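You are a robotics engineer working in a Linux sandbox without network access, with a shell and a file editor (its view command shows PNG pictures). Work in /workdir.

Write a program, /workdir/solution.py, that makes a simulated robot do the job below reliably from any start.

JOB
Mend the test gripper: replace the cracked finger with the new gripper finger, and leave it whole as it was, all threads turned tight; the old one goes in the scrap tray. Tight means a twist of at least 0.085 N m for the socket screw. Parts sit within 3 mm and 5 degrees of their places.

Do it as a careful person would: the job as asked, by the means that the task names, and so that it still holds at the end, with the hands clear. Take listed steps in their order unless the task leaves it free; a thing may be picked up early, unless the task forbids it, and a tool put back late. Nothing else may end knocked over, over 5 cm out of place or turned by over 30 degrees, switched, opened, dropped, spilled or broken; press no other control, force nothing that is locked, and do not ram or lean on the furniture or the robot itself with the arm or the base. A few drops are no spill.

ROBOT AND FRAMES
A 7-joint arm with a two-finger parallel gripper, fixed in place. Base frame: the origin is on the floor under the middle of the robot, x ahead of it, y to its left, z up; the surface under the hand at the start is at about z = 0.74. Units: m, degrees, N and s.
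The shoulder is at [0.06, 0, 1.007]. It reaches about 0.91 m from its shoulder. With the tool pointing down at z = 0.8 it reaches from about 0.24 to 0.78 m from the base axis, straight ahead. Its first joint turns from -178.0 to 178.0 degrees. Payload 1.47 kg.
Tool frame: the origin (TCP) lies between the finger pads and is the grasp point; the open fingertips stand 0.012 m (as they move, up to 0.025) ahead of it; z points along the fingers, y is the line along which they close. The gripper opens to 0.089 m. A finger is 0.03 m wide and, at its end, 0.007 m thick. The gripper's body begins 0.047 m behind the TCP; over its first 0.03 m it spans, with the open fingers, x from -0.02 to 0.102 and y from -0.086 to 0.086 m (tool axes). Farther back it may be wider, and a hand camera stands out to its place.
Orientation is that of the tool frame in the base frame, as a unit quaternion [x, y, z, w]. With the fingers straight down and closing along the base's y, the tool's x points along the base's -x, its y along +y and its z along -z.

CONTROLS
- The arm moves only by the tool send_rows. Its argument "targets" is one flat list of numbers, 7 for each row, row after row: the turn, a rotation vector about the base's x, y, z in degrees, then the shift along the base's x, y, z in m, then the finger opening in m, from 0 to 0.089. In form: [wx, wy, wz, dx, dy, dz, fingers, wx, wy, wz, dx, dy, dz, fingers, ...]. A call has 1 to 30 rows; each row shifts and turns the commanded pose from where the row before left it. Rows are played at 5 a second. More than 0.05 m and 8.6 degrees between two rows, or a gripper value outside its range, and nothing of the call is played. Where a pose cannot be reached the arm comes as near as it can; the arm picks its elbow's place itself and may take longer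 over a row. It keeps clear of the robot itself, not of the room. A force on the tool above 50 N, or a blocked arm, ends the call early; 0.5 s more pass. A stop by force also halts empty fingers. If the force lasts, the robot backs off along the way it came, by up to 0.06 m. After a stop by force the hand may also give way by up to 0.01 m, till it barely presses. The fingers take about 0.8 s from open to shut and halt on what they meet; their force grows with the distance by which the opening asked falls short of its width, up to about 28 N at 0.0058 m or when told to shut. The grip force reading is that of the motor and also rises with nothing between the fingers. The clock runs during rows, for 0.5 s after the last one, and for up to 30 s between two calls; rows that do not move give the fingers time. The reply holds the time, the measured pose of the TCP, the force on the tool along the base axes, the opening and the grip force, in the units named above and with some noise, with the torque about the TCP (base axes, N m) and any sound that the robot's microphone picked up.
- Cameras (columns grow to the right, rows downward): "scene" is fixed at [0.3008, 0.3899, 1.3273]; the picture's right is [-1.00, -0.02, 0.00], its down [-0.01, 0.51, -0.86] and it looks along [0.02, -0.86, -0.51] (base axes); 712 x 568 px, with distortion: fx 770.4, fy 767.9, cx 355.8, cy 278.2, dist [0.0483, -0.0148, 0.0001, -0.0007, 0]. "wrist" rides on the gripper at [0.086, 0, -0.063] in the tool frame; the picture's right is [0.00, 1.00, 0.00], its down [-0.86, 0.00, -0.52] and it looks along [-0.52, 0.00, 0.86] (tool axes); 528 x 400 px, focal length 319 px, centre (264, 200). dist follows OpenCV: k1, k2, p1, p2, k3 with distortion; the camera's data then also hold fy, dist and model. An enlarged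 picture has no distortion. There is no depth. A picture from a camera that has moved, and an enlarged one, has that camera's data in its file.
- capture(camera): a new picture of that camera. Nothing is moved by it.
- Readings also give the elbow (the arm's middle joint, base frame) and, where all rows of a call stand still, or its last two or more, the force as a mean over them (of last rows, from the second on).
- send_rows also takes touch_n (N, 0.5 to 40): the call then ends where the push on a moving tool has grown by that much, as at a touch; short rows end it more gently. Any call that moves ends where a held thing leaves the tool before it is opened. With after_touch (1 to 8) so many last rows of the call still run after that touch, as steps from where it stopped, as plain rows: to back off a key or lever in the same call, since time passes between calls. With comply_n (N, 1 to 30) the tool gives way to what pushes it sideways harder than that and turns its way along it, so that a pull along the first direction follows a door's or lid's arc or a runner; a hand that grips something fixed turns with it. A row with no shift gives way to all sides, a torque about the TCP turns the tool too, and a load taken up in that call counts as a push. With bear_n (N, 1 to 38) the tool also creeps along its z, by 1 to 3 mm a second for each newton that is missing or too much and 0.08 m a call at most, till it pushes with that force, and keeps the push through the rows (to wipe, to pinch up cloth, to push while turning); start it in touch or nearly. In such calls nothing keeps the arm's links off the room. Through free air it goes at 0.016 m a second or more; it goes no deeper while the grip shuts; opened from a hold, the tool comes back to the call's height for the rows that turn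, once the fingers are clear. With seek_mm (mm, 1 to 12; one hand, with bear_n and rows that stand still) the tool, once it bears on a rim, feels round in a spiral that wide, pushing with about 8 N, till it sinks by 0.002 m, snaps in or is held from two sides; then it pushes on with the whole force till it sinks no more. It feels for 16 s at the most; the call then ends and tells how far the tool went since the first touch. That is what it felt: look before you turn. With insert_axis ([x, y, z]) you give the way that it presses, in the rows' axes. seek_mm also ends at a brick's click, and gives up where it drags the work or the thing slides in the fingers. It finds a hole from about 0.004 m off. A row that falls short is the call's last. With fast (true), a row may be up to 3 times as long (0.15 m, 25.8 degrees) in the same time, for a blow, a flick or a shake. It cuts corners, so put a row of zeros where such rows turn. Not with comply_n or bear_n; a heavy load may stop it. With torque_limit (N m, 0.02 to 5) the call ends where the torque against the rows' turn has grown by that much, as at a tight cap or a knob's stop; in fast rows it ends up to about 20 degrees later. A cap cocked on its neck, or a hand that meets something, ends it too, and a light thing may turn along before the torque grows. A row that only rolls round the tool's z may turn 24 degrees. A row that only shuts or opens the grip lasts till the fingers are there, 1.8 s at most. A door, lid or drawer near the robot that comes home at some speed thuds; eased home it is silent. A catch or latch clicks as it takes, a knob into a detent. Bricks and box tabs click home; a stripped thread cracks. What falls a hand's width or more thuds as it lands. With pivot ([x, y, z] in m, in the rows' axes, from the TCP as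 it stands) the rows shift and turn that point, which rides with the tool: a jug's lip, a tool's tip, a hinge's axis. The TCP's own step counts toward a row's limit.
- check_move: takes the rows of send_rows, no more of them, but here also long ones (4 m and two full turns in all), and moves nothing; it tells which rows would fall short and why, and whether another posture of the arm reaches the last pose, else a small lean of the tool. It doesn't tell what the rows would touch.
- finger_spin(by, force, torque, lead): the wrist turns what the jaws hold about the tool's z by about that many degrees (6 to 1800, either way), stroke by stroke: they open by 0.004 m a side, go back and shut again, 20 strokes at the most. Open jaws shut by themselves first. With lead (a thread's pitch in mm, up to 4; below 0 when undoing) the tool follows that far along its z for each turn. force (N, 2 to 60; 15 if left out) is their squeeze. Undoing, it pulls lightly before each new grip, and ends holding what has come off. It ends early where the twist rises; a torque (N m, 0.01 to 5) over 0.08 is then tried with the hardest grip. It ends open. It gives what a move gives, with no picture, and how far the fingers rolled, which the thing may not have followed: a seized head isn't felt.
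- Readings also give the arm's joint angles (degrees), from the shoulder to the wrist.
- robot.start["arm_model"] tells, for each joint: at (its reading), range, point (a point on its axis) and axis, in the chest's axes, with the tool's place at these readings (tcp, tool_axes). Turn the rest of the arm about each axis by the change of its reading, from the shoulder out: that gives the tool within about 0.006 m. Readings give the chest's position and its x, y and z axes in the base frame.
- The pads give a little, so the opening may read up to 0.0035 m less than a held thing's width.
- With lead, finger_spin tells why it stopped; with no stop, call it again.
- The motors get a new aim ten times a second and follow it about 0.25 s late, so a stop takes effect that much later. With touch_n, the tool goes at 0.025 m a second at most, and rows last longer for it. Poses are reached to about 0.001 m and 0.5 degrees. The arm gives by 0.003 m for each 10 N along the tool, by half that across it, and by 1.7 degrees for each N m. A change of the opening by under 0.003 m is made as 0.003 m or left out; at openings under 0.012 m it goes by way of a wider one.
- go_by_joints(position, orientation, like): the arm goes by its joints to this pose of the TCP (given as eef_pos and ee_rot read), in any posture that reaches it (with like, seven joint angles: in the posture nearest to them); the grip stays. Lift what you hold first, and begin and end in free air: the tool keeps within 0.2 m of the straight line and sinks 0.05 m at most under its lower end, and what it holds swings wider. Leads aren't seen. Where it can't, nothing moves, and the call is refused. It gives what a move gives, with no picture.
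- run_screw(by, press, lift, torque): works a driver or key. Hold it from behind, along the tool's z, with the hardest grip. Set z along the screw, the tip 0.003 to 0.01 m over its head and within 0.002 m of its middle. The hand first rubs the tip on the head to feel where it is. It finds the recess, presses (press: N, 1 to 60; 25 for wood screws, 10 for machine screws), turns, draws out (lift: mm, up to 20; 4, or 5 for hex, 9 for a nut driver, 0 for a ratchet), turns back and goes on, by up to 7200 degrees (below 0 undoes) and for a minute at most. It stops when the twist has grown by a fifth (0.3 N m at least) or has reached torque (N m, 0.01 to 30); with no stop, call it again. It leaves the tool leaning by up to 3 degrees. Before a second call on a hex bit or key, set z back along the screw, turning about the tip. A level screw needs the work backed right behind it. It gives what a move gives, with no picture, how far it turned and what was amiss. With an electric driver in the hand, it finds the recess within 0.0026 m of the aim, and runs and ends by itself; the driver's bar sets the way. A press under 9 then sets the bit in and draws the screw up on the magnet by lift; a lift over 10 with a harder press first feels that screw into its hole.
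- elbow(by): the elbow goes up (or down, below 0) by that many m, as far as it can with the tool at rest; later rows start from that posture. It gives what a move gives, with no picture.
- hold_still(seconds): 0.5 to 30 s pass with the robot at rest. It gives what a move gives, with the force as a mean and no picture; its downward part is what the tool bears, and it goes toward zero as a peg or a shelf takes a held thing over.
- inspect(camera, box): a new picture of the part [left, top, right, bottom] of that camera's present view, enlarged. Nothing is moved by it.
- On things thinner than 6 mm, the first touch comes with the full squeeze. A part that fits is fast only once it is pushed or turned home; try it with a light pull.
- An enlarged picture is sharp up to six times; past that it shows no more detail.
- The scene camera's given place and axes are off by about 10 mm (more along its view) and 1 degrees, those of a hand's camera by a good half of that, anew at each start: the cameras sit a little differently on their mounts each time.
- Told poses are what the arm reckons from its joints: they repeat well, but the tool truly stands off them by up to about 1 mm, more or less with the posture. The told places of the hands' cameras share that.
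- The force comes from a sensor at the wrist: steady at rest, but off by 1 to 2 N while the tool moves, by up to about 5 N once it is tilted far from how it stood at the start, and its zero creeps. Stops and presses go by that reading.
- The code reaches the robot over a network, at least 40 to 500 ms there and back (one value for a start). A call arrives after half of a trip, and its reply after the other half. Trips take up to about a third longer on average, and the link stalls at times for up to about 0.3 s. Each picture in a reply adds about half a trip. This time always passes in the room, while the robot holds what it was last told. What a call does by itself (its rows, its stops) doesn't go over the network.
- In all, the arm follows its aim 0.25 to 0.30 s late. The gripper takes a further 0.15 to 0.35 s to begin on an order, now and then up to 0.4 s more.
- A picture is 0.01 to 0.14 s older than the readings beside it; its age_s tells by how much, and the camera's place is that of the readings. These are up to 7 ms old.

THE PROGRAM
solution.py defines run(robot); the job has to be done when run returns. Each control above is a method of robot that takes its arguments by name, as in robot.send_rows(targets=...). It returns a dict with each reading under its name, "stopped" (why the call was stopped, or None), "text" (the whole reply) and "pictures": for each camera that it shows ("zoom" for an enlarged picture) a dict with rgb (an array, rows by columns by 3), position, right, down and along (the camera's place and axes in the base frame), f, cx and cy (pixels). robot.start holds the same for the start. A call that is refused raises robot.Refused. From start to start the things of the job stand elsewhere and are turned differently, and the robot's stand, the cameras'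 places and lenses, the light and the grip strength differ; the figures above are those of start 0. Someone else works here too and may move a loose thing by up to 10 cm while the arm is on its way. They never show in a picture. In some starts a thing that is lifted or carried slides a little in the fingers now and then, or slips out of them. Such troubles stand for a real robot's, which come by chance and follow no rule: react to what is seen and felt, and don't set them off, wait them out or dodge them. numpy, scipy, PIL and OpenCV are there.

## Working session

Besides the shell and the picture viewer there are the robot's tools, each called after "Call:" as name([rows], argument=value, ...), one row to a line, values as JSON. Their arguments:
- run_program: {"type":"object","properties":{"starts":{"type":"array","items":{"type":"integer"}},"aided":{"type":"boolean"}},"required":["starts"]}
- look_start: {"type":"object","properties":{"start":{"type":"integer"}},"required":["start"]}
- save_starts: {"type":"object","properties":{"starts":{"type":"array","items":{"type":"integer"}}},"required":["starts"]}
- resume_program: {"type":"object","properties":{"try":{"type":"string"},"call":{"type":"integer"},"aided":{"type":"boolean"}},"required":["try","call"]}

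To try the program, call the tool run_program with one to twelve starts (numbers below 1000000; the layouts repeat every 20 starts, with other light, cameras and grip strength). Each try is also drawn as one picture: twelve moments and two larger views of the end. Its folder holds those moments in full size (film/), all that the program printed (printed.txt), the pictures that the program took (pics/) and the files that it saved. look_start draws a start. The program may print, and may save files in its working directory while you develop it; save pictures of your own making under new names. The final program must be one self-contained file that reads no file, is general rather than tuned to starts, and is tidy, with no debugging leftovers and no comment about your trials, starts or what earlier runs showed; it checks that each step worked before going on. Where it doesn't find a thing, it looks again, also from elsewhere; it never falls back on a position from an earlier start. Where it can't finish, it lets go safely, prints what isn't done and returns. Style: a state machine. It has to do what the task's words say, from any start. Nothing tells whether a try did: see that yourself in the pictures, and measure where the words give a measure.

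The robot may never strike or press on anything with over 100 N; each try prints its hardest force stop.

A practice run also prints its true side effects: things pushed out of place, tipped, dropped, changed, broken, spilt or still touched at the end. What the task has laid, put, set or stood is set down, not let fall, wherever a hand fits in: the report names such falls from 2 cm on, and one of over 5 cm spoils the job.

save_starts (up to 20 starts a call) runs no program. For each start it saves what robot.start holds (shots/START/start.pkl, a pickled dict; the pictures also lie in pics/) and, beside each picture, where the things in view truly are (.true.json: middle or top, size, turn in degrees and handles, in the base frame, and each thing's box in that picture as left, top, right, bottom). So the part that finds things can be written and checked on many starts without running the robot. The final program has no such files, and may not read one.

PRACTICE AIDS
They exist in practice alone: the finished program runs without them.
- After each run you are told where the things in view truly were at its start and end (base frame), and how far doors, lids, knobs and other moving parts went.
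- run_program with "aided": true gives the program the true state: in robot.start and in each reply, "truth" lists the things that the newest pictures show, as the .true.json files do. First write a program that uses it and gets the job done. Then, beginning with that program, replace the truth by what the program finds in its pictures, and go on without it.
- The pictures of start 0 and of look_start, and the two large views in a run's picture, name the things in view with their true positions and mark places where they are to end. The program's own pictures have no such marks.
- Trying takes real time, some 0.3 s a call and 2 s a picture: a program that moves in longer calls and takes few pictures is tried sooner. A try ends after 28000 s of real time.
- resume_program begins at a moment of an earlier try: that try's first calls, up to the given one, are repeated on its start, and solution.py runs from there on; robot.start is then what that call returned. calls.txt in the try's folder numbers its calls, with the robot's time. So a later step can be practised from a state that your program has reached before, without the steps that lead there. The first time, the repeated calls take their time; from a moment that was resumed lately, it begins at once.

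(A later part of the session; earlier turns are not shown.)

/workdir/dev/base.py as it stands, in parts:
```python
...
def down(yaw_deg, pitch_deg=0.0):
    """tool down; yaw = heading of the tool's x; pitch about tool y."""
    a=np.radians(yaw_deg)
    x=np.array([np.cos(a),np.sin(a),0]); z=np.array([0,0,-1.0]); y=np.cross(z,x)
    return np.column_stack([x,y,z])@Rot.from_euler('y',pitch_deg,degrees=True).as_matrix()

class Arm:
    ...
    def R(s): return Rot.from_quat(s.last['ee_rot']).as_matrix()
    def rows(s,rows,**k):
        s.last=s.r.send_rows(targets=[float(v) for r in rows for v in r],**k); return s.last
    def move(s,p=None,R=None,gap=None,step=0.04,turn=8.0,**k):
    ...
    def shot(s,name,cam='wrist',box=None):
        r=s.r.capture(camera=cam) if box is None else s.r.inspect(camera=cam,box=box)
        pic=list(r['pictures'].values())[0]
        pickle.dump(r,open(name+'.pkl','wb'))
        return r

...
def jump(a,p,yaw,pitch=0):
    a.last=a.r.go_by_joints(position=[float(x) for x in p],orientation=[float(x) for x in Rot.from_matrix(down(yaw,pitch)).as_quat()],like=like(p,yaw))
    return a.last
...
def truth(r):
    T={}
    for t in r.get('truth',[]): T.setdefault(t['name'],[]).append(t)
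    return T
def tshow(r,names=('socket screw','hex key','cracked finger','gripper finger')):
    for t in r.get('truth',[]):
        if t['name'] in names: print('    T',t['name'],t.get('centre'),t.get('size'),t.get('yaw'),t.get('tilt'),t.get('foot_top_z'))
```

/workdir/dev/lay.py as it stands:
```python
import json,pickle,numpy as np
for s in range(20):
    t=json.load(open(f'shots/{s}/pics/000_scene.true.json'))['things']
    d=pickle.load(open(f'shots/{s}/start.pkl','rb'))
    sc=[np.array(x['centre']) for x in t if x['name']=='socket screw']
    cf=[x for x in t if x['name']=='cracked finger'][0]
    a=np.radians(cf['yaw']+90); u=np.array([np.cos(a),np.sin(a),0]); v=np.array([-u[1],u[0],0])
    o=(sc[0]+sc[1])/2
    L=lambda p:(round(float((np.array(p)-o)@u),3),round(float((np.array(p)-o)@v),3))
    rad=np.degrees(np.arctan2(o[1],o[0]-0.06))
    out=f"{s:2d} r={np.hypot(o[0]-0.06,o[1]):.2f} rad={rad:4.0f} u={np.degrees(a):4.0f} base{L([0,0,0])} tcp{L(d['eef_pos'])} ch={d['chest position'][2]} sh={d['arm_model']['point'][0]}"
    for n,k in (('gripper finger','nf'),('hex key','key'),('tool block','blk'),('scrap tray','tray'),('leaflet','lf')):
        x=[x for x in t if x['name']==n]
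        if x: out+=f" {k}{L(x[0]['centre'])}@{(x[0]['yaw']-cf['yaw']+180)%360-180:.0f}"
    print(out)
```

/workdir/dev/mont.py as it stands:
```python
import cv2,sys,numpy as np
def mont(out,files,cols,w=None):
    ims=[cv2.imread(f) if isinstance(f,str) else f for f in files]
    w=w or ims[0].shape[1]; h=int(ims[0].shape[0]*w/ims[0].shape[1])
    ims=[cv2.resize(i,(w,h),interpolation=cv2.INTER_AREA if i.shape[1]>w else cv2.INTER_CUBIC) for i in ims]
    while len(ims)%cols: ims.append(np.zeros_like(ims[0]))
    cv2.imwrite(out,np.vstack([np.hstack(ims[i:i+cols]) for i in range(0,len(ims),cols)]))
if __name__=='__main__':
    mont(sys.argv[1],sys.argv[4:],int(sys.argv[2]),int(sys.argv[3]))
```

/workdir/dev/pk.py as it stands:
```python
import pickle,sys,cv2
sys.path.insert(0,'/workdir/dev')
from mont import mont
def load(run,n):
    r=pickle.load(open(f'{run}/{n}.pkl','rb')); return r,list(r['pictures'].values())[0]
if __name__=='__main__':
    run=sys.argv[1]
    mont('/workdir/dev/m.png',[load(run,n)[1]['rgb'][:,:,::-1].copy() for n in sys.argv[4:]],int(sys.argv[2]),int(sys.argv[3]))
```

View /workdir/dev/m.png

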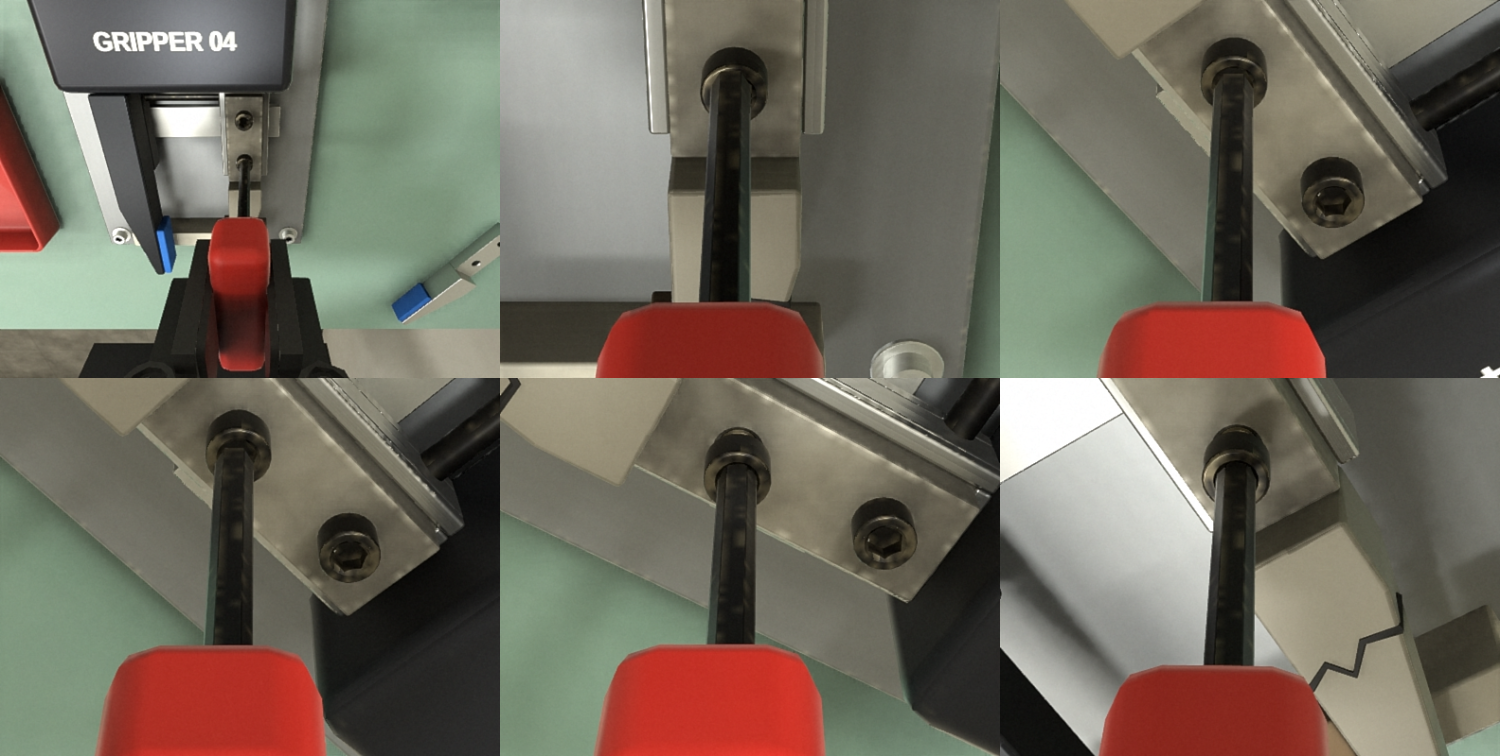

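```bash
cd /workdir; cat > dev/ex4.py <<'EOF'
def run(robot):
    a=Arm(robot); a.gap=0.0
    def st(tag):
        r=a.last; print(tag,r['eef_pos'],r['ft_force'],r['wrist_torque'],r['finger_gap'],r['joint angles'][6],r['stopped'], [l for l in r['text'].split('\n') if 'heard' in l])
    st('start')
    # roll on by hand, undoing (about +z of the base), and watch the twist
    for i in range(3):
        a.rows([[0,0,-6,0,0,0,0]]); st('back')
    for i in range(10):
        a.rows([[0,0,6,0,0,0,0]],torque_limit=0.3); st('undo')
        if a.last['stopped']: break
    r=a.shot('z1','wrist',[198,150,330,250]); tshow(r,('socket screw','hex key'))
    a.rows([[0,0,-6,0,0,0,0]]); st('back')
    for i in range(5):
        a.rows([[0,0,0,0,0,0.002,0]]); st('up')
    r=a.shot('z2','wrist',[198,150,330,250]); tshow(r,('socket screw','hex key'))
    a.move(a.p+[0,0,0.06]); st('up')
    a.move([0.6245,-0.189,0.95],down(0),step=0.02); a.move([0.6245,-0.189,0.885],down(0),step=0.02); r=a.shot('z3','wrist',[198,150,330,250]); tshow(r,('hex key',))
    a.move([0.6245,-0.189,0.852],down(0),step=0.005,touch_n=4); st('in')
    a.move(gap=0.04); a.move(a.p+[0,0,0.08]);  r=a.shot('z4'); tshow(r,('hex key',))
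    a.move([0.516,-0.014,0.9],down(0),gap=0.022); a.move([0.516,-0.014,0.83],down(0)); r=a.shot('z5');
    a.move([0.516,-0.014,0.8065],down(0),step=0.005,touch_n=4); st('at screw'); r=a.shot('z6')
    a.move(gap=0.0); st('shut'); r=a.shot('z7')
    for i in range(8):
        a.rows([[0,0,0,0,0,0.002,0]]); st('up')
        if a.last['ft_force'][2]<-8: break
    r=a.shot('z8'); tshow(r,('socket screw',))
EOF
cat dev/base.py dev/ex4.py > solution.py
```

```text
(no output)
```

Call:
resume_program(try="004_start17", call=40, aided=true)

```text
start 17: the program ran to its end; ended at 294 s after 45 calls; force stops 0; side effects: gr screw1 is still touched; picture: runs/005_start17/film.png
truly, at the start (base frame, m): gripper finger middle [0.38, -0.199, 0.75], turned -119.0 degrees; socket screw middle [0.539, -0.014, 0.773], turned -90.0 degrees; socket screw middle [0.513, -0.014, 0.773], turned -90.0 degrees; cracked finger middle [0.489, -0.011, 0.778], turned -90.0 degrees; scrap top [0.505, 0.19, 0.744], turned -90.0 degrees; hex key middle [0.624, -0.189, 0.797], turned -91.0 degrees; scrap tray middle [0.505, 0.19, 0.754], turned -90.0 degrees; tool block middle [0.626, -0.163, 0.756], turned -91.0 degrees
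truly, at the end (base frame, m): gripper finger middle [0.38, -0.199, 0.75], turned -119.0 degrees; socket screw middle [0.539, -0.014, 0.773], turned -90.0 degrees; socket screw middle [0.512, -0.014, 0.794], turned 74.0 degrees; cracked finger middle [0.489, -0.011, 0.778], turned -90.0 degrees; scrap top [0.505, 0.19, 0.744], turned -90.0 degrees; tool block middle [0.625, -0.163, 0.756], turned -92.0 degrees; hex key middle [0.625, -0.19, 0.797], turned -90.0 degrees; scrap tray middle [0.505, 0.19, 0.754], turned -90.0 degrees; leaflet middle [0.829, -0.002, 0.873], turned -85.0 degrees; plug-in relay middle [0.538, 0.355, 0.758], turned -90.0 degrees; plug-in relay middle [0.47, 0.355, 0.758], turned -90.0 degrees; processor card middle [0.622, 0.348, 0.776], turned -90.0 degrees; card stand middle [0.625, 0.348, 0.748], turned -90.0 degrees
01, 0.01, 0.021] -90.0 0 [0.763, 0.784]
    T socket screw [0.513, -0.014, 0.778] [0.01, 0.01, 0.021] 76.0 0 [0.767, 0.788]
    T hex key [0.512, -0.014, 0.843] [0.016, 0.056, 0.102] 89.0 1 [0.791, 0.894]
back [0.5129, -0.0139, 0.8928] [-0.2, 0.1, -0.1] [-0.02, -0.03, 0.0] 0.0156 -141.7 None []
up [0.5126, -0.0138, 0.8947] [-0.1, 0.1, -0.2] [-0.02, -0.01, 0.0] 0.0156 -141.8 None []
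up [0.5124, -0.0136, 0.8966] [-0.1, 0.3, -0.3] [-0.05, -0.02, 0.0] 0.0156 -141.9 None []
up [0.5126, -0.0137, 0.8986] [-0.2, -0.1, -0.4] [0.01, -0.03, -0.01] 0.0156 -142.0 None []
up [0.5125, -0.0136, 0.9004] [0.0, 0.0, -0.2] [0.0, 0.0, -0.01] 0.0156 -142.1 None []
up [0.5128, -0.014, 0.9025] [-0.1, 0.3, -0.3] [-0.05, 0.0, -0.01] 0.0156 -142.2 None []
    T socket screw [0.539, -0.014, 0.773] [0.01, 0.01, 0.021] -90.0 0 [0.763, 0.784]
    T socket screw [0.513, -0.014, 0.778] [0.01, 0.01, 0.021] 76.0 0 [0.767, 0.788]
    T hex key [0.512, -0.014, 0.852] [0.016, 0.056, 0.102] 83.0 1 [0.801, 0.904]
up [0.5121, -0.0138, 0.9629] [0.0, 0.1, -0.1] [-0.02, 0.01, -0.01] 0.0156 -144.3 None []
    T hex key [0.625, -0.189, 0.828] [0.016, 0.056, 0.102] -90.0 1 [0.776, 0.879]
in [0.6243, -0.1898, 0.8537] [0.3, 0.0, 0.8] [0.01, 0.01, 0.0] 0.016 -0.8 stopped in row 7: the force on the tool changed by as much as was asked; the commanded pose now lies on the row's line, as far along as the tool got []
    T hex key [0.625, -0.19, 0.797] [0.016, 0.056, 0.102] -90.0 0 [0.746, 0.848]
at screw [0.5156, -0.013, 0.8066] [-0.1, 0.1, -0.1] [-0.01, -0.01, 0.0] 0.022 15.3 None []
shut [0.5161, -0.0137, 0.8071] [2.0, 0.9, 0.3] [0.02, -0.05, -0.01] 0.0096 15.2 None []
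up [0.5162, -0.0137, 0.8083] [3.0, 1.6, -0.2] [0.01, -0.06, -0.01] 0.0096 15.0 None []
up [0.5158, -0.0142, 0.8108] [0.9, 0.2, -0.4] [0.0, -0.06, -0.01] 0.0096 14.6 None []
up [0.5157, -0.0141, 0.8131] [0.2, 0.3, -0.1] [-0.02, 0.0, -0.01] 0.0096 14.3 None []
up [0.5155, -0.0141, 0.8152] [0.0, 0.1, 0.1] [-0.02, -0.01, 0.0] 0.0096 14.0 None []
up [0.5158, -0.0143, 0.8168] [0.2, -0.2, -0.1] [0.01, 0.02, 0.0] 0.0096 13.7 None []
up [0.5157, -0.0137, 0.8189] [0.1, 0.1, -0.1] [-0.02, 0.01, -0.01] 0.0096 13.5 None []
up [0.5157, -0.0139, 0.8211] [0.0, 0.0, 0.0] [0.0, 0.01, -0.01] 0.0096 13.2 None []
up [0.5155, -0.0138, 0.8229] [0.0, 0.0, 0.1] [-0.01, 0.0, -0.01] 0.0096 12.8 None []
    T socket screw [0.539, -0.014, 0.773] [0.01, 0.01, 0.021] -90.0 0 [0.763, 0.784]
    T socket screw [0.512, -0.014, 0.794] [0.01, 0.01, 0.021] 74.0 0 [0.784, 0.805]
```

```bash
cd /workdir; R=runs/005_start17; cat $R/printed.txt; python3 dev/pk.py $R 4 440 z1 z2 z3 z4 z5 z6 z7 z8
```

```text
start [0.5126, -0.0136, 0.8921] [0.0, 0.2, -0.5] [-0.03, 0.01, 0.01] 0.016 -137.5 None []
back [0.5126, -0.0136, 0.8925] [0.3, 0.1, -0.4] [-0.03, 0.04, 0.0] 0.0156 -131.4 None []
back [0.5128, -0.0134, 0.8927] [-0.2, 0.1, -0.5] [-0.03, -0.02, 0.0] 0.0156 -125.0 None []
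back [0.5129, -0.0134, 0.8925] [-0.1, 0.1, -0.4] [-0.02, -0.01, 0.0] 0.0156 -119.0 None []
undo [0.5117, -0.0139, 0.8924] [-0.2, 0.1, -0.3] [-0.02, -0.02, 0.0] 0.0156 -125.1 None []
undo [0.5127, -0.0138, 0.8923] [-0.1, 0.1, -0.2] [-0.02, -0.01, 0.0] 0.0156 -131.2 None []
undo [0.5127, -0.0138, 0.8922] [0.0, 0.1, -0.1] [-0.01, 0.01, 0.0] 0.0156 -137.1 None []
undo [0.5124, -0.0136, 0.893] [-0.1, 0.1, -0.5] [-0.01, -0.02, 0.0] 0.0156 -143.1 None []
undo [0.5125, -0.0136, 0.8927] [-0.1, 0.1, -0.2] [-0.02, -0.01, 0.0] 0.0156 -149.4 None []
undo [0.5125, -0.0137, 0.8927] [-0.1, 0.2, -0.4] [-0.03, 0.0, 0.0] 0.0156 -155.8 None []
undo [0.5124, -0.0137, 0.8925] [-0.2, 0.2, -0.4] [-0.04, -0.02, 0.0] 0.0156 -162.1 None []
undo [0.5124, -0.0139, 0.8923] [0.1, 0.2, -0.2] [-0.03, 0.01, -0.01] 0.0156 -168.4 None []
undo [0.5124, -0.014, 0.8922] [-0.2, 0.0, -0.2] [0.0, -0.02, 0.0] 0.0156 -174.7 None []
undo [0.5129, -0.0136, 0.8931] [0.0, -0.1, -0.3] [0.0, 0.0, -0.01] 0.0156 -146.8 None []
    T socket screw [0.539, -0.014, 0.773] [0.01, 0.01, 0.021] -90.0 0 [0.763, 0.784]
    T socket screw [0.513, -0.014, 0.778] [0.01, 0.01, 0.021] 76.0 0 [0.767, 0.788]
    T hex key [0.512, -0.014, 0.843] [0.016, 0.056, 0.102] 89.0 1 [0.791, 0.894]
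back [0.5129, -0.0139, 0.8928] [-0.2, 0.1, -0.1] [-0.02, -0.03, 0.0] 0.0156 -141.7 None []
up [0.5126, -0.0138, 0.8947] [-0.1, 0.1, -0.2] [-0.02, -0.01, 0.0] 0.0156 -141.8 None []
up [0.5124, -0.0136, 0.8966] [-0.1, 0.3, -0.3] [-0.05, -0.02, 0.0] 0.0156 -141.9 None []
up [0.5126, -0.0137, 0.8986] [-0.2, -0.1, -0.4] [0.01, -0.03, -0.01] 0.0156 -142.0 None []
up [0.5125, -0.0136, 0.9004] [0.0, 0.0, -0.2] [0.0, 0.0, -0.01] 0.0156 -142.1 None []
up [0.5128, -0.014, 0.9025] [-0.1, 0.3, -0.3] [-0.05, 0.0, -0.01] 0.0156 -142.2 None []
    T socket screw [0.539, -0.014, 0.773] [0.01, 0.01, 0.021] -90.0 0 [0.763, 0.784]
    T socket screw [0.513, -0.014, 0.778] [0.01, 0.01, 0.021] 76.0 0 [0.767, 0.788]
    T hex key [0.512, -0.014, 0.852] [0.016, 0.056, 0.102] 83.0 1 [0.801, 0.904]
up [0.5121, -0.0138, 0.9629] [0.0, 0.1, -0.1] [-0.02, 0.01, -0.01] 0.0156 -144.3 None []
    T hex key [0.625, -0.189, 0.828] [0.016, 0.056, 0.102] -90.0 1 [0.776, 0.879]
in [0.6243, -0.1898, 0.8537] [0.3, 0.0, 0.8] [0.01, 0.01, 0.0] 0.016 -0.8 stopped in row 7: the force on the tool changed by as much as was asked; the commanded pose now lies on the row's line, as far along as the tool got []
    T hex key [0.625, -0.19, 0.797] [0.016, 0.056, 0.102] -90.0 0 [0.746, 0.848]
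at screw [0.5156, -0.013, 0.8066] [-0.1, 0.1, -0.1] [-0.01, -0.01, 0.0] 0.022 15.3 None []
shut [0.5161, -0.0137, 0.8071] [2.0, 0.9, 0.3] [0.02, -0.05, -0.01] 0.0096 15.2 None []
up [0.5162, -0.0137, 0.8083] [3.0, 1.6, -0.2] [0.01, -0.06, -0.01] 0.0096 15.0 None []
up [0.5158, -0.0142, 0.8108] [0.9, 0.2, -0.4] [0.0, -0.06, -0.01] 0.0096 14.6 None []
up [0.5157, -0.0141, 0.8131] [0.2, 0.3, -0.1] [-0.02, 0.0, -0.01] 0.0096 14.3 None []
up [0.5155, -0.0141, 0.8152] [0.0, 0.1, 0.1] [-0.02, -0.01, 0.0] 0.0096 14.0 None []
up [0.5158, -0.0143, 0.8168] [0.2, -0.2, -0.1] [0.01, 0.02, 0.0] 0.0096 13.7 None []
up [0.5157, -0.0137, 0.8189] [0.1, 0.1, -0.1] [-0.02, 0.01, -0.01] 0.0096 13.5 None []
up [0.5157, -0.0139, 0.8211] [0.0, 0.0, 0.0] [0.0, 0.01, -0.01] 0.0096 13.2 None []
up [0.5155, -0.0138, 0.8229] [0.0, 0.0, 0.1] [-0.01, 0.0, -0.01] 0.0096 12.8 None []
    T socket screw [0.539, -0.014, 0.773] [0.01, 0.01, 0.021] -90.0 0 [0.763, 0.784]
    T socket screw [0.512, -0.014, 0.794] [0.01, 0.01, 0.021] 74.0 0 [0.784, 0.805]
```

View /workdir/dev/m.png

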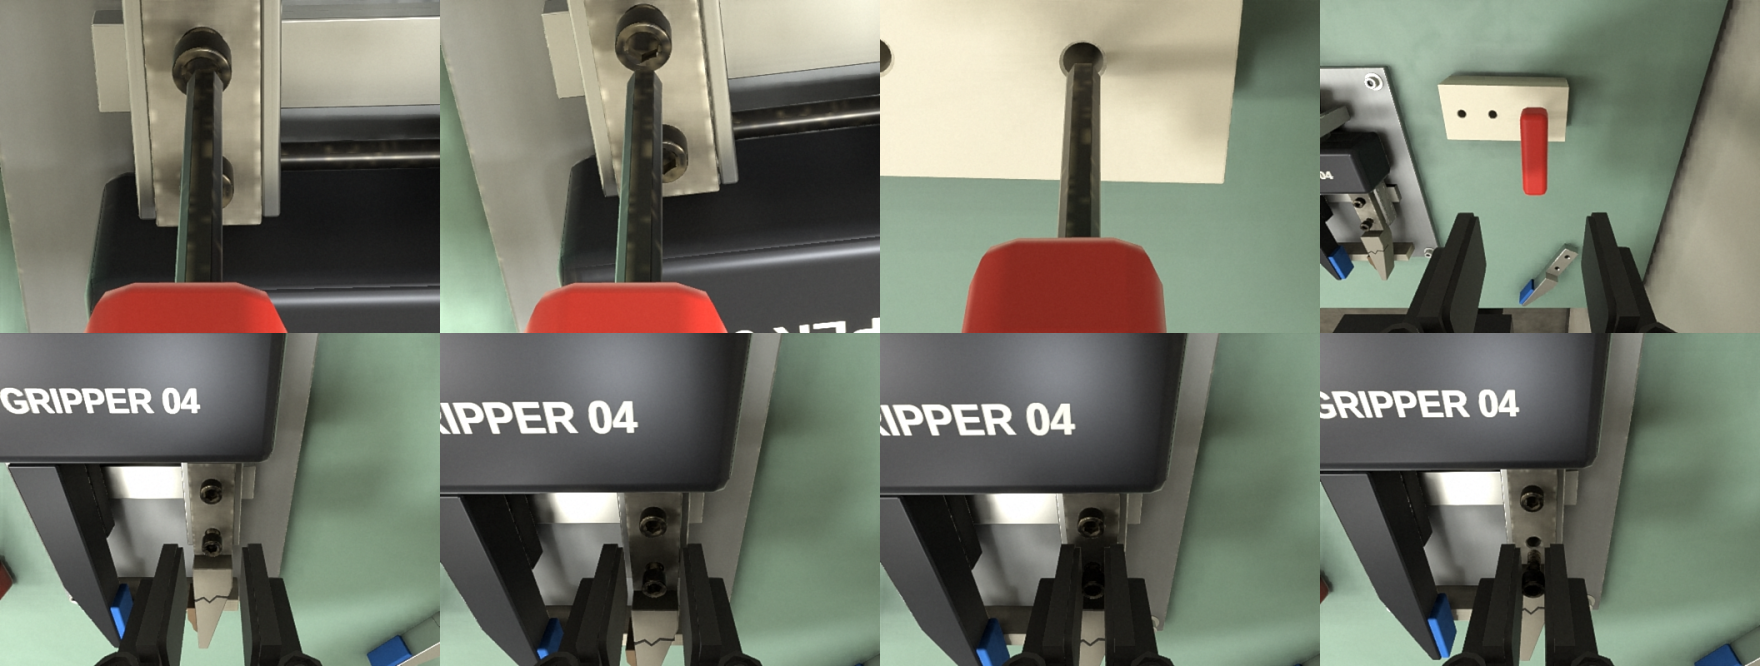

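```bash
cd /workdir
cat > dev/ex5.py <<'EOF'
def run(robot):
    t0=time.time(); print('wall',t0)
    a=Arm(robot); T=truth(robot.start)
    def st(tag):
        r=a.last; print(f"{tag} t={r['t']} w={time.time()-t0:.0f}",r['eef_pos'],r['ft_force'],r['finger_gap'],r['stopped'],[l for l in r['text'].split('\n') if 'heard' in l])
    def shot(n,box=None,show=()):
        r=a.shot(n,'wrist',box); T.update(truth(r)); tshow(r,show); return r
    def fine(p,R):
        a.move(p,R)
        for i in range(3):
            e=p-a.p; print('   err',np.round(e*1000,1),np.round(Rot.from_matrix(R@a.R.T).as_rotvec(degrees=True),2)); a.move(p,R)
    cf=T['cracked finger'][0]; uy=cf['yaw']+90
    u=np.array([np.cos(np.radians(uy)),np.sin(np.radians(uy)),0]); v=np.array([-u[1],u[0],0])
    o=np.array(cf['centre'])+0.037*u-0.003*v; o[2]=0
    F=lambda uu,vv,z:o+uu*u+vv*v+[0,0,z]
    a.move(F(-0.05,0,1.08)); st('centre')
    jump(a,F(-0.03,0,1.08),uy); st('jump')
    a.move(F(0.0,-0.02,1.05),down(uy,28)); shot('survey'); st('survey')
    for i,(uu,vv,z,dy,pit) in enumerate([(0.03,0.03,0.93,0,0),(0.03,0.03,0.93,75,0),(0.03,0.03,0.93,-75,0),(-0.03,0.0,0.88,0,0),(0.07,-0.04,0.90,0,0),(0.0,0.0,0.87,0,28)]):
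        a.move(F(uu,vv,z),down(uy+dy,pit)); shot(f'cal{i}')
    st('cal')
    fine(F(-0.02,0,0.86),down(uy)); shot('scr',[198,20,330,120])
    key=T['hex key'][0]; h=np.array(key['handles'][0]); yaw=uy+(key['yaw']+90-uy+90)%180-90
    a.move(F(0,-0.05,0.94)); a.move(h+[0,0,0.10],down(yaw)); shot('k0',show=('hex key',))
    key=T['hex key'][0]; h=np.array(key['handles'][0]); yaw=uy+(key['yaw']+90-uy+90)%180-90
    a.move(h+[0,0,0.06],down(yaw+60)); shot('k1'); a.move(h+[0,0,0.06],down(yaw),gap=0.04)
    a.move(h+[0,0,-0.002],down(yaw),step=0.02); a.move(gap=0); g=a.p; st('key shut'); shot('k2',show=('hex key',))
    a.move(g+[0,0,0.1],step=0.02); st('lift'); 
    a.move(F(0,0,0.94),down(uy),step=0.03); st('carried'); shot('k3',show=('hex key',))
    a.move(g+[0,0,0.1],down(yaw),step=0.03); st('back'); shot('k4',show=('hex key',))
    if a.last['finger_gap']>0.01:
        hole=np.array(key['centre']); hole[2]=g[2]
        a.move(g+[0,0,0.04],down(yaw)); a.move(g,step=0.01,touch_n=4); st('in'); a.move(gap=0.04); a.move(g+[0,0,0.1])
    nf=T['gripper finger'][0]
    a.move([*nf['centre'][:2],0.94],down(uy),gap=0.089); shot('n0',show=('gripper finger',)); nf=T['gripper finger'][0]
    ny=nf['yaw']+90; n=np.array([np.cos(np.radians(ny)),np.sin(np.radians(ny)),0]); m=np.array([-n[1],n[0],0])
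    g=np.array(nf['centre'])+0.005*n-0.0025*m; g[2]=0.7455+0.025
    yaw=uy+(ny-uy+90)%180-90
    a.move(g+[0,0,0.08],down(yaw)); shot('n1'); a.move(gap=0.036)
    a.move(g,down(yaw),step=0.02); a.move(gap=0); st('nf shut'); shot('n2',show=('gripper finger',))
    a.move(g+[0,0,0.1],step=0.02); st('lift')
    a.move(F(-0.03,0,0.87),down(yaw),step=0.03); st('carried'); shot('n3',show=('gripper finger',))
    a.move(g+[0,0,0.1],down(yaw),step=0.03); st('back'); shot('n4',show=('gripper finger',))
    a.move(g+[0,0,0.02]); a.move(g,step=0.01,touch_n=4); a.move(gap=0.04); a.move(g+[0,0,0.1]); st('end')
    print('wall',time.time())
EOF
cat dev/base.py dev/ex5.py > solution.py
```

```text
(no output)
```

Call:
run_program(starts=[1,4,8,12], aided=true)

```text
start 1: the program ran to its end; ended at 67 s after 52 calls; force stops 0; side effects: none; picture: runs/006_start1/film.png
truly, at the start (base frame, m): gripper finger middle [0.332, 0.534, 0.75], turned -96.0 degrees; socket screw middle [0.214, 0.639, 0.773], turned 0.0 degrees; socket screw middle [0.214, 0.613, 0.773], turned 0.0 degrees; cracked finger middle [0.212, 0.589, 0.778], turned 0.0 degrees; scrap top [0.01, 0.605, 0.744], turned 0.0 degrees; hex key middle [0.36, 0.664, 0.797], turned -7.0 degrees; scrap tray middle [0.01, 0.605, 0.754], turned 0.0 degrees
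truly, at the end (base frame, m): gripper finger middle [0.333, 0.534, 0.75], turned -96.0 degrees; socket screw middle [0.214, 0.639, 0.773], turned 0.0 degrees; socket screw middle [0.214, 0.613, 0.773], turned 0.0 degrees; cracked finger middle [0.212, 0.589, 0.778], turned 0.0 degrees; scrap top [0.01, 0.605, 0.744], turned 0.0 degrees; hex key middle [0.36, 0.664, 0.797], turned -7.0 degrees; tool block middle [0.334, 0.669, 0.756], turned -7.0 degrees; scrap tray middle [0.01, 0.605, 0.754], turned 0.0 degrees; leaflet middle [0.268, 0.922, 0.873], turned 12.0 degrees
wall 1798308476.3857973
centre t=1.9 w=2 [0.2151, 0.576, 1.081] [0.1, 0.1, 0.5] 0.0888 None []
jump t=4.6 w=5 [0.215, 0.5964, 1.0795] [0.0, 0.1, 0.1] 0.0888 None []
survey t=6.3 w=8 [0.2349, 0.6257, 1.0501] [0.1, -0.2, 0.0] 0.0888 None []
cal t=24.6 w=33 [0.215, 0.6254, 0.8702] [0.0, -0.1, -0.1] 0.0888 None []
   err [-0.8 -0.4  0. ] [ 0.16 -0.16 -0.16]
   err [ 0.9 -0.8 -0.1] [-0.16  0.16 -0.16]
   err [-0.2  0.2 -0.3] [0.   0.   0.16]
    T hex key [0.36, 0.664, 0.797] [0.016, 0.056, 0.102] -7.0 2 [0.745, 0.849]
key shut t=38.7 w=52 [0.3473, 0.6557, 0.8729] [0.3, 0.0, 0.0] 0.0 None []
    T hex key [0.36, 0.664, 0.797] [0.016, 0.056, 0.102] -7.0 2 [0.745, 0.849]
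lift t=40.6 w=55 [0.3468, 0.6542, 0.8821] [0.3, 0.2, 0.2] 0.0 None []
carried t=42.6 w=57 [0.215, 0.6255, 0.9403] [0.1, 0.0, 0.2] 0.0 None []
    T hex key [0.36, 0.664, 0.797] [0.016, 0.056, 0.102] -7.0 2 [0.745, 0.849]
back t=44.7 w=61 [0.3079, 0.646, 0.9629] [0.4, 0.3, 0.6] 0.0 None []
    T hex key [0.36, 0.664, 0.797] [0.016, 0.056, 0.102] -7.0 2 [0.745, 0.849]
    T gripper finger [0.332, 0.534, 0.75] [0.025, 0.124, 0.02] -96.0 0 [0.74, 0.76]
nf shut t=55.6 w=76 [0.3368, 0.5309, 0.771] [0.2, -0.3, 0.4] 0.02 None []
    T gripper finger [0.332, 0.534, 0.75] [0.025, 0.124, 0.02] -96.0 0 [0.74, 0.76]
lift t=57.5 w=81 [0.3369, 0.5304, 0.8702] [0.2, 0.0, -0.7] 0.02 None []
carried t=59.2 w=85 [0.2152, 0.5965, 0.8707] [-0.1, 0.1, -0.5] 0.02 None []
    T gripper finger [0.21, 0.6, 0.85] [0.025, 0.124, 0.02] -96.0 0 [0.84, 0.86]
back t=61.2 w=90 [0.3358, 0.5311, 0.8695] [0.2, 0.0, -0.7] 0.02 None []
    T gripper finger [0.332, 0.534, 0.849] [0.025, 0.124, 0.02] -96.0 0 [0.839, 0.859]
end t=67.2 w=101 [0.337, 0.5308, 0.8706] [-0.1, -0.1, -0.5] 0.0396 None []
wall 1798308577.4304566

start 4: the program ran to its end; ended at 62 s after 52 calls; force stops 0; side effects: none; picture: runs/006_start4/film.png
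truly, at the start (base frame, m): gripper finger middle [0.171, -0.567, 0.75], turned 162.0 degrees; socket screw middle [0.336, -0.497, 0.773], turned -135.0 degrees; socket screw middle [0.317, -0.479, 0.773], turned -135.0 degrees; cracked finger middle [0.302, -0.46, 0.778], turned -135.0 degrees; scrap top [0.456, -0.329, 0.744], turned -135.0 degrees; plug-in relay middle [0.548, -0.187, 0.758], turned -135.0 degrees; motor driver middle [0.513, -0.11, 0.753], turned -135.0 degrees; scrap tray middle [0.456, -0.329, 0.754], turned -135.0 degrees; plug-in relay middle [0.596, -0.236, 0.758], turned -135.0 degrees; motor driver middle [0.562, -0.06, 0.755], turned -135.0 degrees; processor card middle [0.651, -0.3, 0.776], turned -135.0 degrees; card stand middle [0.653, -0.302, 0.748], turned -135.0 degrees; motor driver middle [0.612, -0.011, 0.753], turned -135.0 degrees; motor driver middle [0.661, 0.039, 0.755], turned -135.0 degrees
truly, at the end (base frame, m): gripper finger middle [0.134, -0.567, 0.753], turned -139.0 degrees; socket screw middle [0.336, -0.497, 0.773], turned -135.0 degrees; socket screw middle [0.317, -0.479, 0.773], turned -135.0 degrees; cracked finger middle [0.302, -0.46, 0.778], turned -135.0 degrees; scrap top [0.456, -0.329, 0.744], turned -135.0 degrees; hex key middle [0.314, -0.708, 0.797], turned -135.0 degrees; tool block middle [0.333, -0.69, 0.756], turned -135.0 degrees; scrap tray middle [0.456, -0.329, 0.754], turned -135.0 degrees
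wall 1798308476.6000822
centre t=2.2 w=2 [0.2904, -0.4528, 1.0806] [0.1, -0.2, 0.1] 0.0888 None []
jump t=5.7 w=7 [0.3047, -0.4669, 1.0799] [-0.2, 0.1, 0.1] 0.0888 None []
survey t=7.3 w=10 [0.3116, -0.5029, 1.0504] [0.8, -0.6, -0.6] 0.0888 None []
cal t=22.8 w=32 [0.3254, -0.488, 0.8703] [0.7, -0.7, -0.5] 0.0888 None []
   err [ 0.3  0.8 -0.7] [ 0.17 -0.19  0.03]
   err [-1.2 -0.9  1.1] [ 0.21 -0.09  0.03]
   err [-0.1 -0.2 -0.3] [-0.38  0.28  0.03]
    T hex key [0.314, -0.708, 0.797] [0.016, 0.056, 0.102] -135.0 2 [0.745, 0.849]
key shut t=35.7 w=50 [0.307, -0.6586, 0.9256] [-0.3, 0.0, 0.1] 0.0 None []
    T hex key [0.314, -0.708, 0.797] [0.016, 0.056, 0.102] -135.0 2 [0.745, 0.849]
lift t=36.8 w=53 [0.3062, -0.6567, 0.9336] [-0.2, 0.1, 0.1] 0.0 None []
carried t=39.0 w=55 [0.3263, -0.4882, 0.9403] [0.0, -0.2, 0.3] 0.0 None []
    T hex key [0.314, -0.708, 0.797] [0.016, 0.056, 0.102] -135.0 2 [0.745, 0.849]
back t=41.1 w=59 [0.3095, -0.6279, 1.0109] [-0.4, 0.1, 0.3] 0.0 None []
    T hex key [0.314, -0.708, 0.797] [0.016, 0.056, 0.102] -135.0 2 [0.745, 0.849]
    T gripper finger [0.171, -0.567, 0.75] [0.025, 0.124, 0.02] 162.0 0 [0.74, 0.76]
nf shut t=50.7 w=74 [0.1669, -0.571, 0.7704] [0.2, 0.0, 0.0] 0.02 None []
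    T gripper finger [0.171, -0.567, 0.75] [0.025, 0.124, 0.02] 162.0 0 [0.74, 0.76]
lift t=52.8 w=79 [0.1669, -0.5707, 0.8706] [0.0, 0.2, -1.5] 0.02 None []
carried t=54.8 w=83 [0.305, -0.4677, 0.8703] [0.1, 0.3, -1.0] 0.02 None []
    T gripper finger [0.309, -0.463, 0.85] [0.025, 0.124, 0.02] 162.0 0 [0.84, 0.86]
back t=56.9 w=89 [0.1667, -0.5708, 0.8701] [-0.1, -0.2, -1.1] 0.02 None []
    T gripper finger [0.171, -0.567, 0.85] [0.025, 0.124, 0.02] 162.0 1 [0.839, 0.86]
end t=62.2 w=97 [0.167, -0.5709, 0.8697] [-0.1, 0.5, -0.2] 0.04 None []
wall 1798308573.868626

start 8: the program ran to its end; ended at 67 s after 56 calls; force stops 0; side effects: none; picture: runs/006_start8/film.png
truly, at the start (base frame, m): gripper finger middle [0.373, -0.229, 0.75], turned -35.0 degrees; socket screw middle [0.489, -0.064, 0.773], turned -90.0 degrees; socket screw middle [0.463, -0.064, 0.773], turned -90.0 degrees; cracked finger middle [0.439, -0.061, 0.778], turned -90.0 degrees; scrap top [0.455, 0.14, 0.744], turned -90.0 degrees; hex key middle [0.499, -0.257, 0.797], turned -100.0 degrees; tool block middle [0.505, -0.232, 0.756], turned -100.0 degrees; scrap tray middle [0.455, 0.14, 0.754], turned -90.0 degrees
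truly, at the end (base frame, m): gripper finger middle [0.372, -0.228, 0.75], turned -35.0 degrees; socket screw middle [0.489, -0.064, 0.773], turned -90.0 degrees; socket screw middle [0.463, -0.064, 0.773], turned -90.0 degrees; cracked finger middle [0.439, -0.061, 0.778], turned -90.0 degrees; scrap top [0.455, 0.14, 0.744], turned -90.0 degrees; hex key middle [0.499, -0.257, 0.797], turned -100.0 degrees; tool block middle [0.505, -0.232, 0.756], turned -101.0 degrees; scrap tray middle [0.455, 0.14, 0.754], turned -90.0 degrees; leaflet middle [0.779, -0.094, 0.873], turned -89.0 degrees
wall 1798308476.413394
centre t=1.0 w=1 [0.4259, -0.0647, 1.0798] [0.2, 0.1, -0.1] 0.0889 None []
jump t=4.4 w=5 [0.4463, -0.0635, 1.0792] [0.2, -0.3, 0.0] 0.0889 None []
survey t=5.8 w=8 [0.4752, -0.0845, 1.0507] [0.1, 0.3, 0.5] 0.0889 None []
cal t=20.7 w=30 [0.4756, -0.0643, 0.8704] [0.3, -0.2, 0.5] 0.0889 None []
   err [ 0.1 -0.4  0. ] [ 0.11 -0.23  0.11]
   err [-0.8  0.4 -0.2] [ 0.   -0.11  0.11]
   err [-0.2  0.1  0. ] [-0.23  0.34 -0.34]
    T hex key [0.499, -0.257, 0.797] [0.016, 0.056, 0.102] -100.0 2 [0.745, 0.849]
key shut t=35.0 w=49 [0.4979, -0.2572, 0.8373] [0.0, -0.4, 0.0] 0.0156 None []
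    T hex key [0.499, -0.257, 0.797] [0.016, 0.056, 0.102] -100.0 2 [0.745, 0.849]
lift t=36.8 w=53 [0.4978, -0.2572, 0.9367] [-0.1, -0.1, -0.7] 0.0156 None []
carried t=38.9 w=56 [0.4759, -0.0638, 0.9409] [0.2, -0.5, -0.4] 0.0156 None []
    T hex key [0.478, -0.064, 0.901] [0.016, 0.056, 0.102] -90.0 2 [0.849, 0.953]
back t=41.1 w=62 [0.4979, -0.258, 0.9377] [-0.3, 0.1, -0.1] 0.0156 None []
    T hex key [0.5, -0.258, 0.897] [0.016, 0.056, 0.102] -100.0 2 [0.845, 0.949]
in t=44.9 w=68 [0.4974, -0.2567, 0.8374] [-0.2, -0.1, 0.3] 0.0156 stopped in row 5: the force on the tool changed by as much as was asked; the commanded pose now lies on the row's line, as far along as the tool got []
    T gripper finger [0.373, -0.229, 0.75] [0.025, 0.124, 0.02] -35.0 0 [0.74, 0.76]
nf shut t=55.9 w=84 [0.3776, -0.2258, 0.7703] [0.1, -0.1, 0.2] 0.0201 None []
    T gripper finger [0.372, -0.228, 0.75] [0.025, 0.124, 0.02] -35.0 0 [0.74, 0.76]
lift t=57.9 w=88 [0.3778, -0.2269, 0.8706] [-0.1, 0.1, -0.7] 0.0201 None []
carried t=59.7 w=93 [0.4471, -0.0641, 0.8704] [-0.3, -0.1, -1.1] 0.0201 None []
    T gripper finger [0.441, -0.066, 0.85] [0.025, 0.124, 0.02] -35.0 1 [0.839, 0.861]
back t=61.6 w=98 [0.3769, -0.2265, 0.869] [-0.3, 0.1, -1.0] 0.0201 None []
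    T gripper finger [0.371, -0.229, 0.849] [0.025, 0.124, 0.02] -35.0 0 [0.839, 0.859]
end t=66.7 w=106 [0.3773, -0.2263, 0.8702] [-0.3, -0.2, -0.5] 0.0395 None []
wall 1798308582.4713364

start 12: the program ran to its end; ended at 68 s after 56 calls; force stops 0; side effects: none; picture: runs/006_start12/film.png
truly, at the start (base frame, m): gripper finger middle [0.339, 0.273, 0.75], turned 27.0 degrees; socket screw middle [0.462, 0.371, 0.773], turned -45.0 degrees; socket screw middle [0.443, 0.353, 0.773], turned -45.0 degrees; cracked finger middle [0.425, 0.338, 0.778], turned -45.0 degrees; scrap top [0.293, 0.491, 0.744], turned -45.0 degrees; motor driver middle [0.074, 0.548, 0.753], turned -45.0 degrees; plug-in relay middle [0.152, 0.583, 0.758], turned -45.0 degrees; scrap tray middle [0.293, 0.491, 0.754], turned -45.0 degrees; motor driver middle [0.025, 0.598, 0.755], turned -45.0 degrees; plug-in relay middle [0.2, 0.631, 0.758], turned -45.0 degrees; processor card middle [0.265, 0.686, 0.776], turned -45.0 degrees
truly, at the end (base frame, m): gripper finger middle [0.339, 0.274, 0.75], turned 27.0 degrees; socket screw middle [0.462, 0.371, 0.773], turned -45.0 degrees; socket screw middle [0.443, 0.353, 0.773], turned -45.0 degrees; cracked finger middle [0.425, 0.338, 0.778], turned -45.0 degrees; scrap top [0.293, 0.491, 0.744], turned -45.0 degrees; tool block middle [0.542, 0.197, 0.756], turned -15.0 degrees; hex key middle [0.566, 0.19, 0.797], turned -15.0 degrees; scrap tray middle [0.293, 0.491, 0.754], turned -45.0 degrees; plug-in relay middle [0.152, 0.583, 0.758], turned -45.0 degrees; plug-in relay middle [0.2, 0.631, 0.758], turned -45.0 degrees; motor driver middle [0.074, 0.548, 0.753], turned -45.0 degrees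; processor card middle [0.265, 0.686, 0.776], turned -45.0 degrees; card stand middle [0.267, 0.688, 0.748], turned -45.0 degrees; leaflet middle [0.61, 0.624, 0.873], turned -30.0 degrees
wall 1798308476.375958
centre t=2.2 w=3 [0.4186, 0.3267, 1.0797] [0.0, 0.0, -0.4] 0.0889 None []
jump t=5.6 w=6 [0.4323, 0.3403, 1.0796] [0.1, 0.0, 0.2] 0.0889 None []
survey t=7.0 w=10 [0.4677, 0.3483, 1.0514] [-0.3, 0.0, 0.3] 0.0889 None []
cal t=21.4 w=32 [0.4529, 0.3614, 0.8696] [-0.2, 0.4, -0.3] 0.0889 None []
   err [-0.3  0.5 -0.1] [-0.04  0.11 -0.03]
   err [ 0.  -0.8 -0.2] [ 0.    0.   -0.03]
   err [-0.3  0.3 -0.1] [-0.04  0.11 -0.03]
    T hex key [0.567, 0.189, 0.797] [0.016, 0.056, 0.102] -15.0 2 [0.745, 0.849]
key shut t=36.7 w=52 [0.5664, 0.1874, 0.8371] [0.0, 0.1, 0.3] 0.0157 None []
    T hex key [0.567, 0.189, 0.797] [0.016, 0.056, 0.102] -15.0 2 [0.745, 0.849]
lift t=38.4 w=55 [0.5667, 0.1871, 0.9374] [-0.1, 0.1, -0.7] 0.0157 None []
carried t=40.3 w=59 [0.4542, 0.3622, 0.9398] [0.0, -0.4, -0.5] 0.0157 None []
    T hex key [0.455, 0.364, 0.9] [0.016, 0.056, 0.102] -45.0 2 [0.848, 0.952]
back t=42.4 w=63 [0.5655, 0.1875, 0.9374] [0.4, 0.6, -0.4] 0.0157 None []
    T hex key [0.566, 0.189, 0.897] [0.016, 0.056, 0.102] -15.0 2 [0.845, 0.949]
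in t=45.8 w=70 [0.5663, 0.1877, 0.837] [0.0, -0.1, -0.4] 0.0157 None []
    T gripper finger [0.339, 0.273, 0.75] [0.025, 0.124, 0.02] 27.0 0 [0.74, 0.76]
nf shut t=58.1 w=85 [0.3394, 0.2788, 0.7704] [-0.1, 0.1, 0.1] 0.0199 None []
    T gripper finger [0.339, 0.273, 0.75] [0.025, 0.124, 0.02] 27.0 0 [0.74, 0.76]
lift t=60.0 w=90 [0.3387, 0.2789, 0.8709] [0.1, 0.0, -1.4] 0.0199 None []
carried t=61.3 w=93 [0.4323, 0.3413, 0.8697] [0.2, 0.3, -0.7] 0.0199 None []
    T gripper finger [0.432, 0.336, 0.849] [0.025, 0.124, 0.02] 27.0 0 [0.839, 0.859]
back t=62.9 w=97 [0.3385, 0.278, 0.871] [0.0, -0.3, -1.0] 0.0199 None []
    T gripper finger [0.339, 0.273, 0.851] [0.025, 0.124, 0.02] 27.0 0 [0.841, 0.861]
end t=67.9 w=106 [0.3383, 0.2785, 0.87] [-0.7, -0.3, -0.2] 0.0395 None []
wall 1798308582.4367714
```

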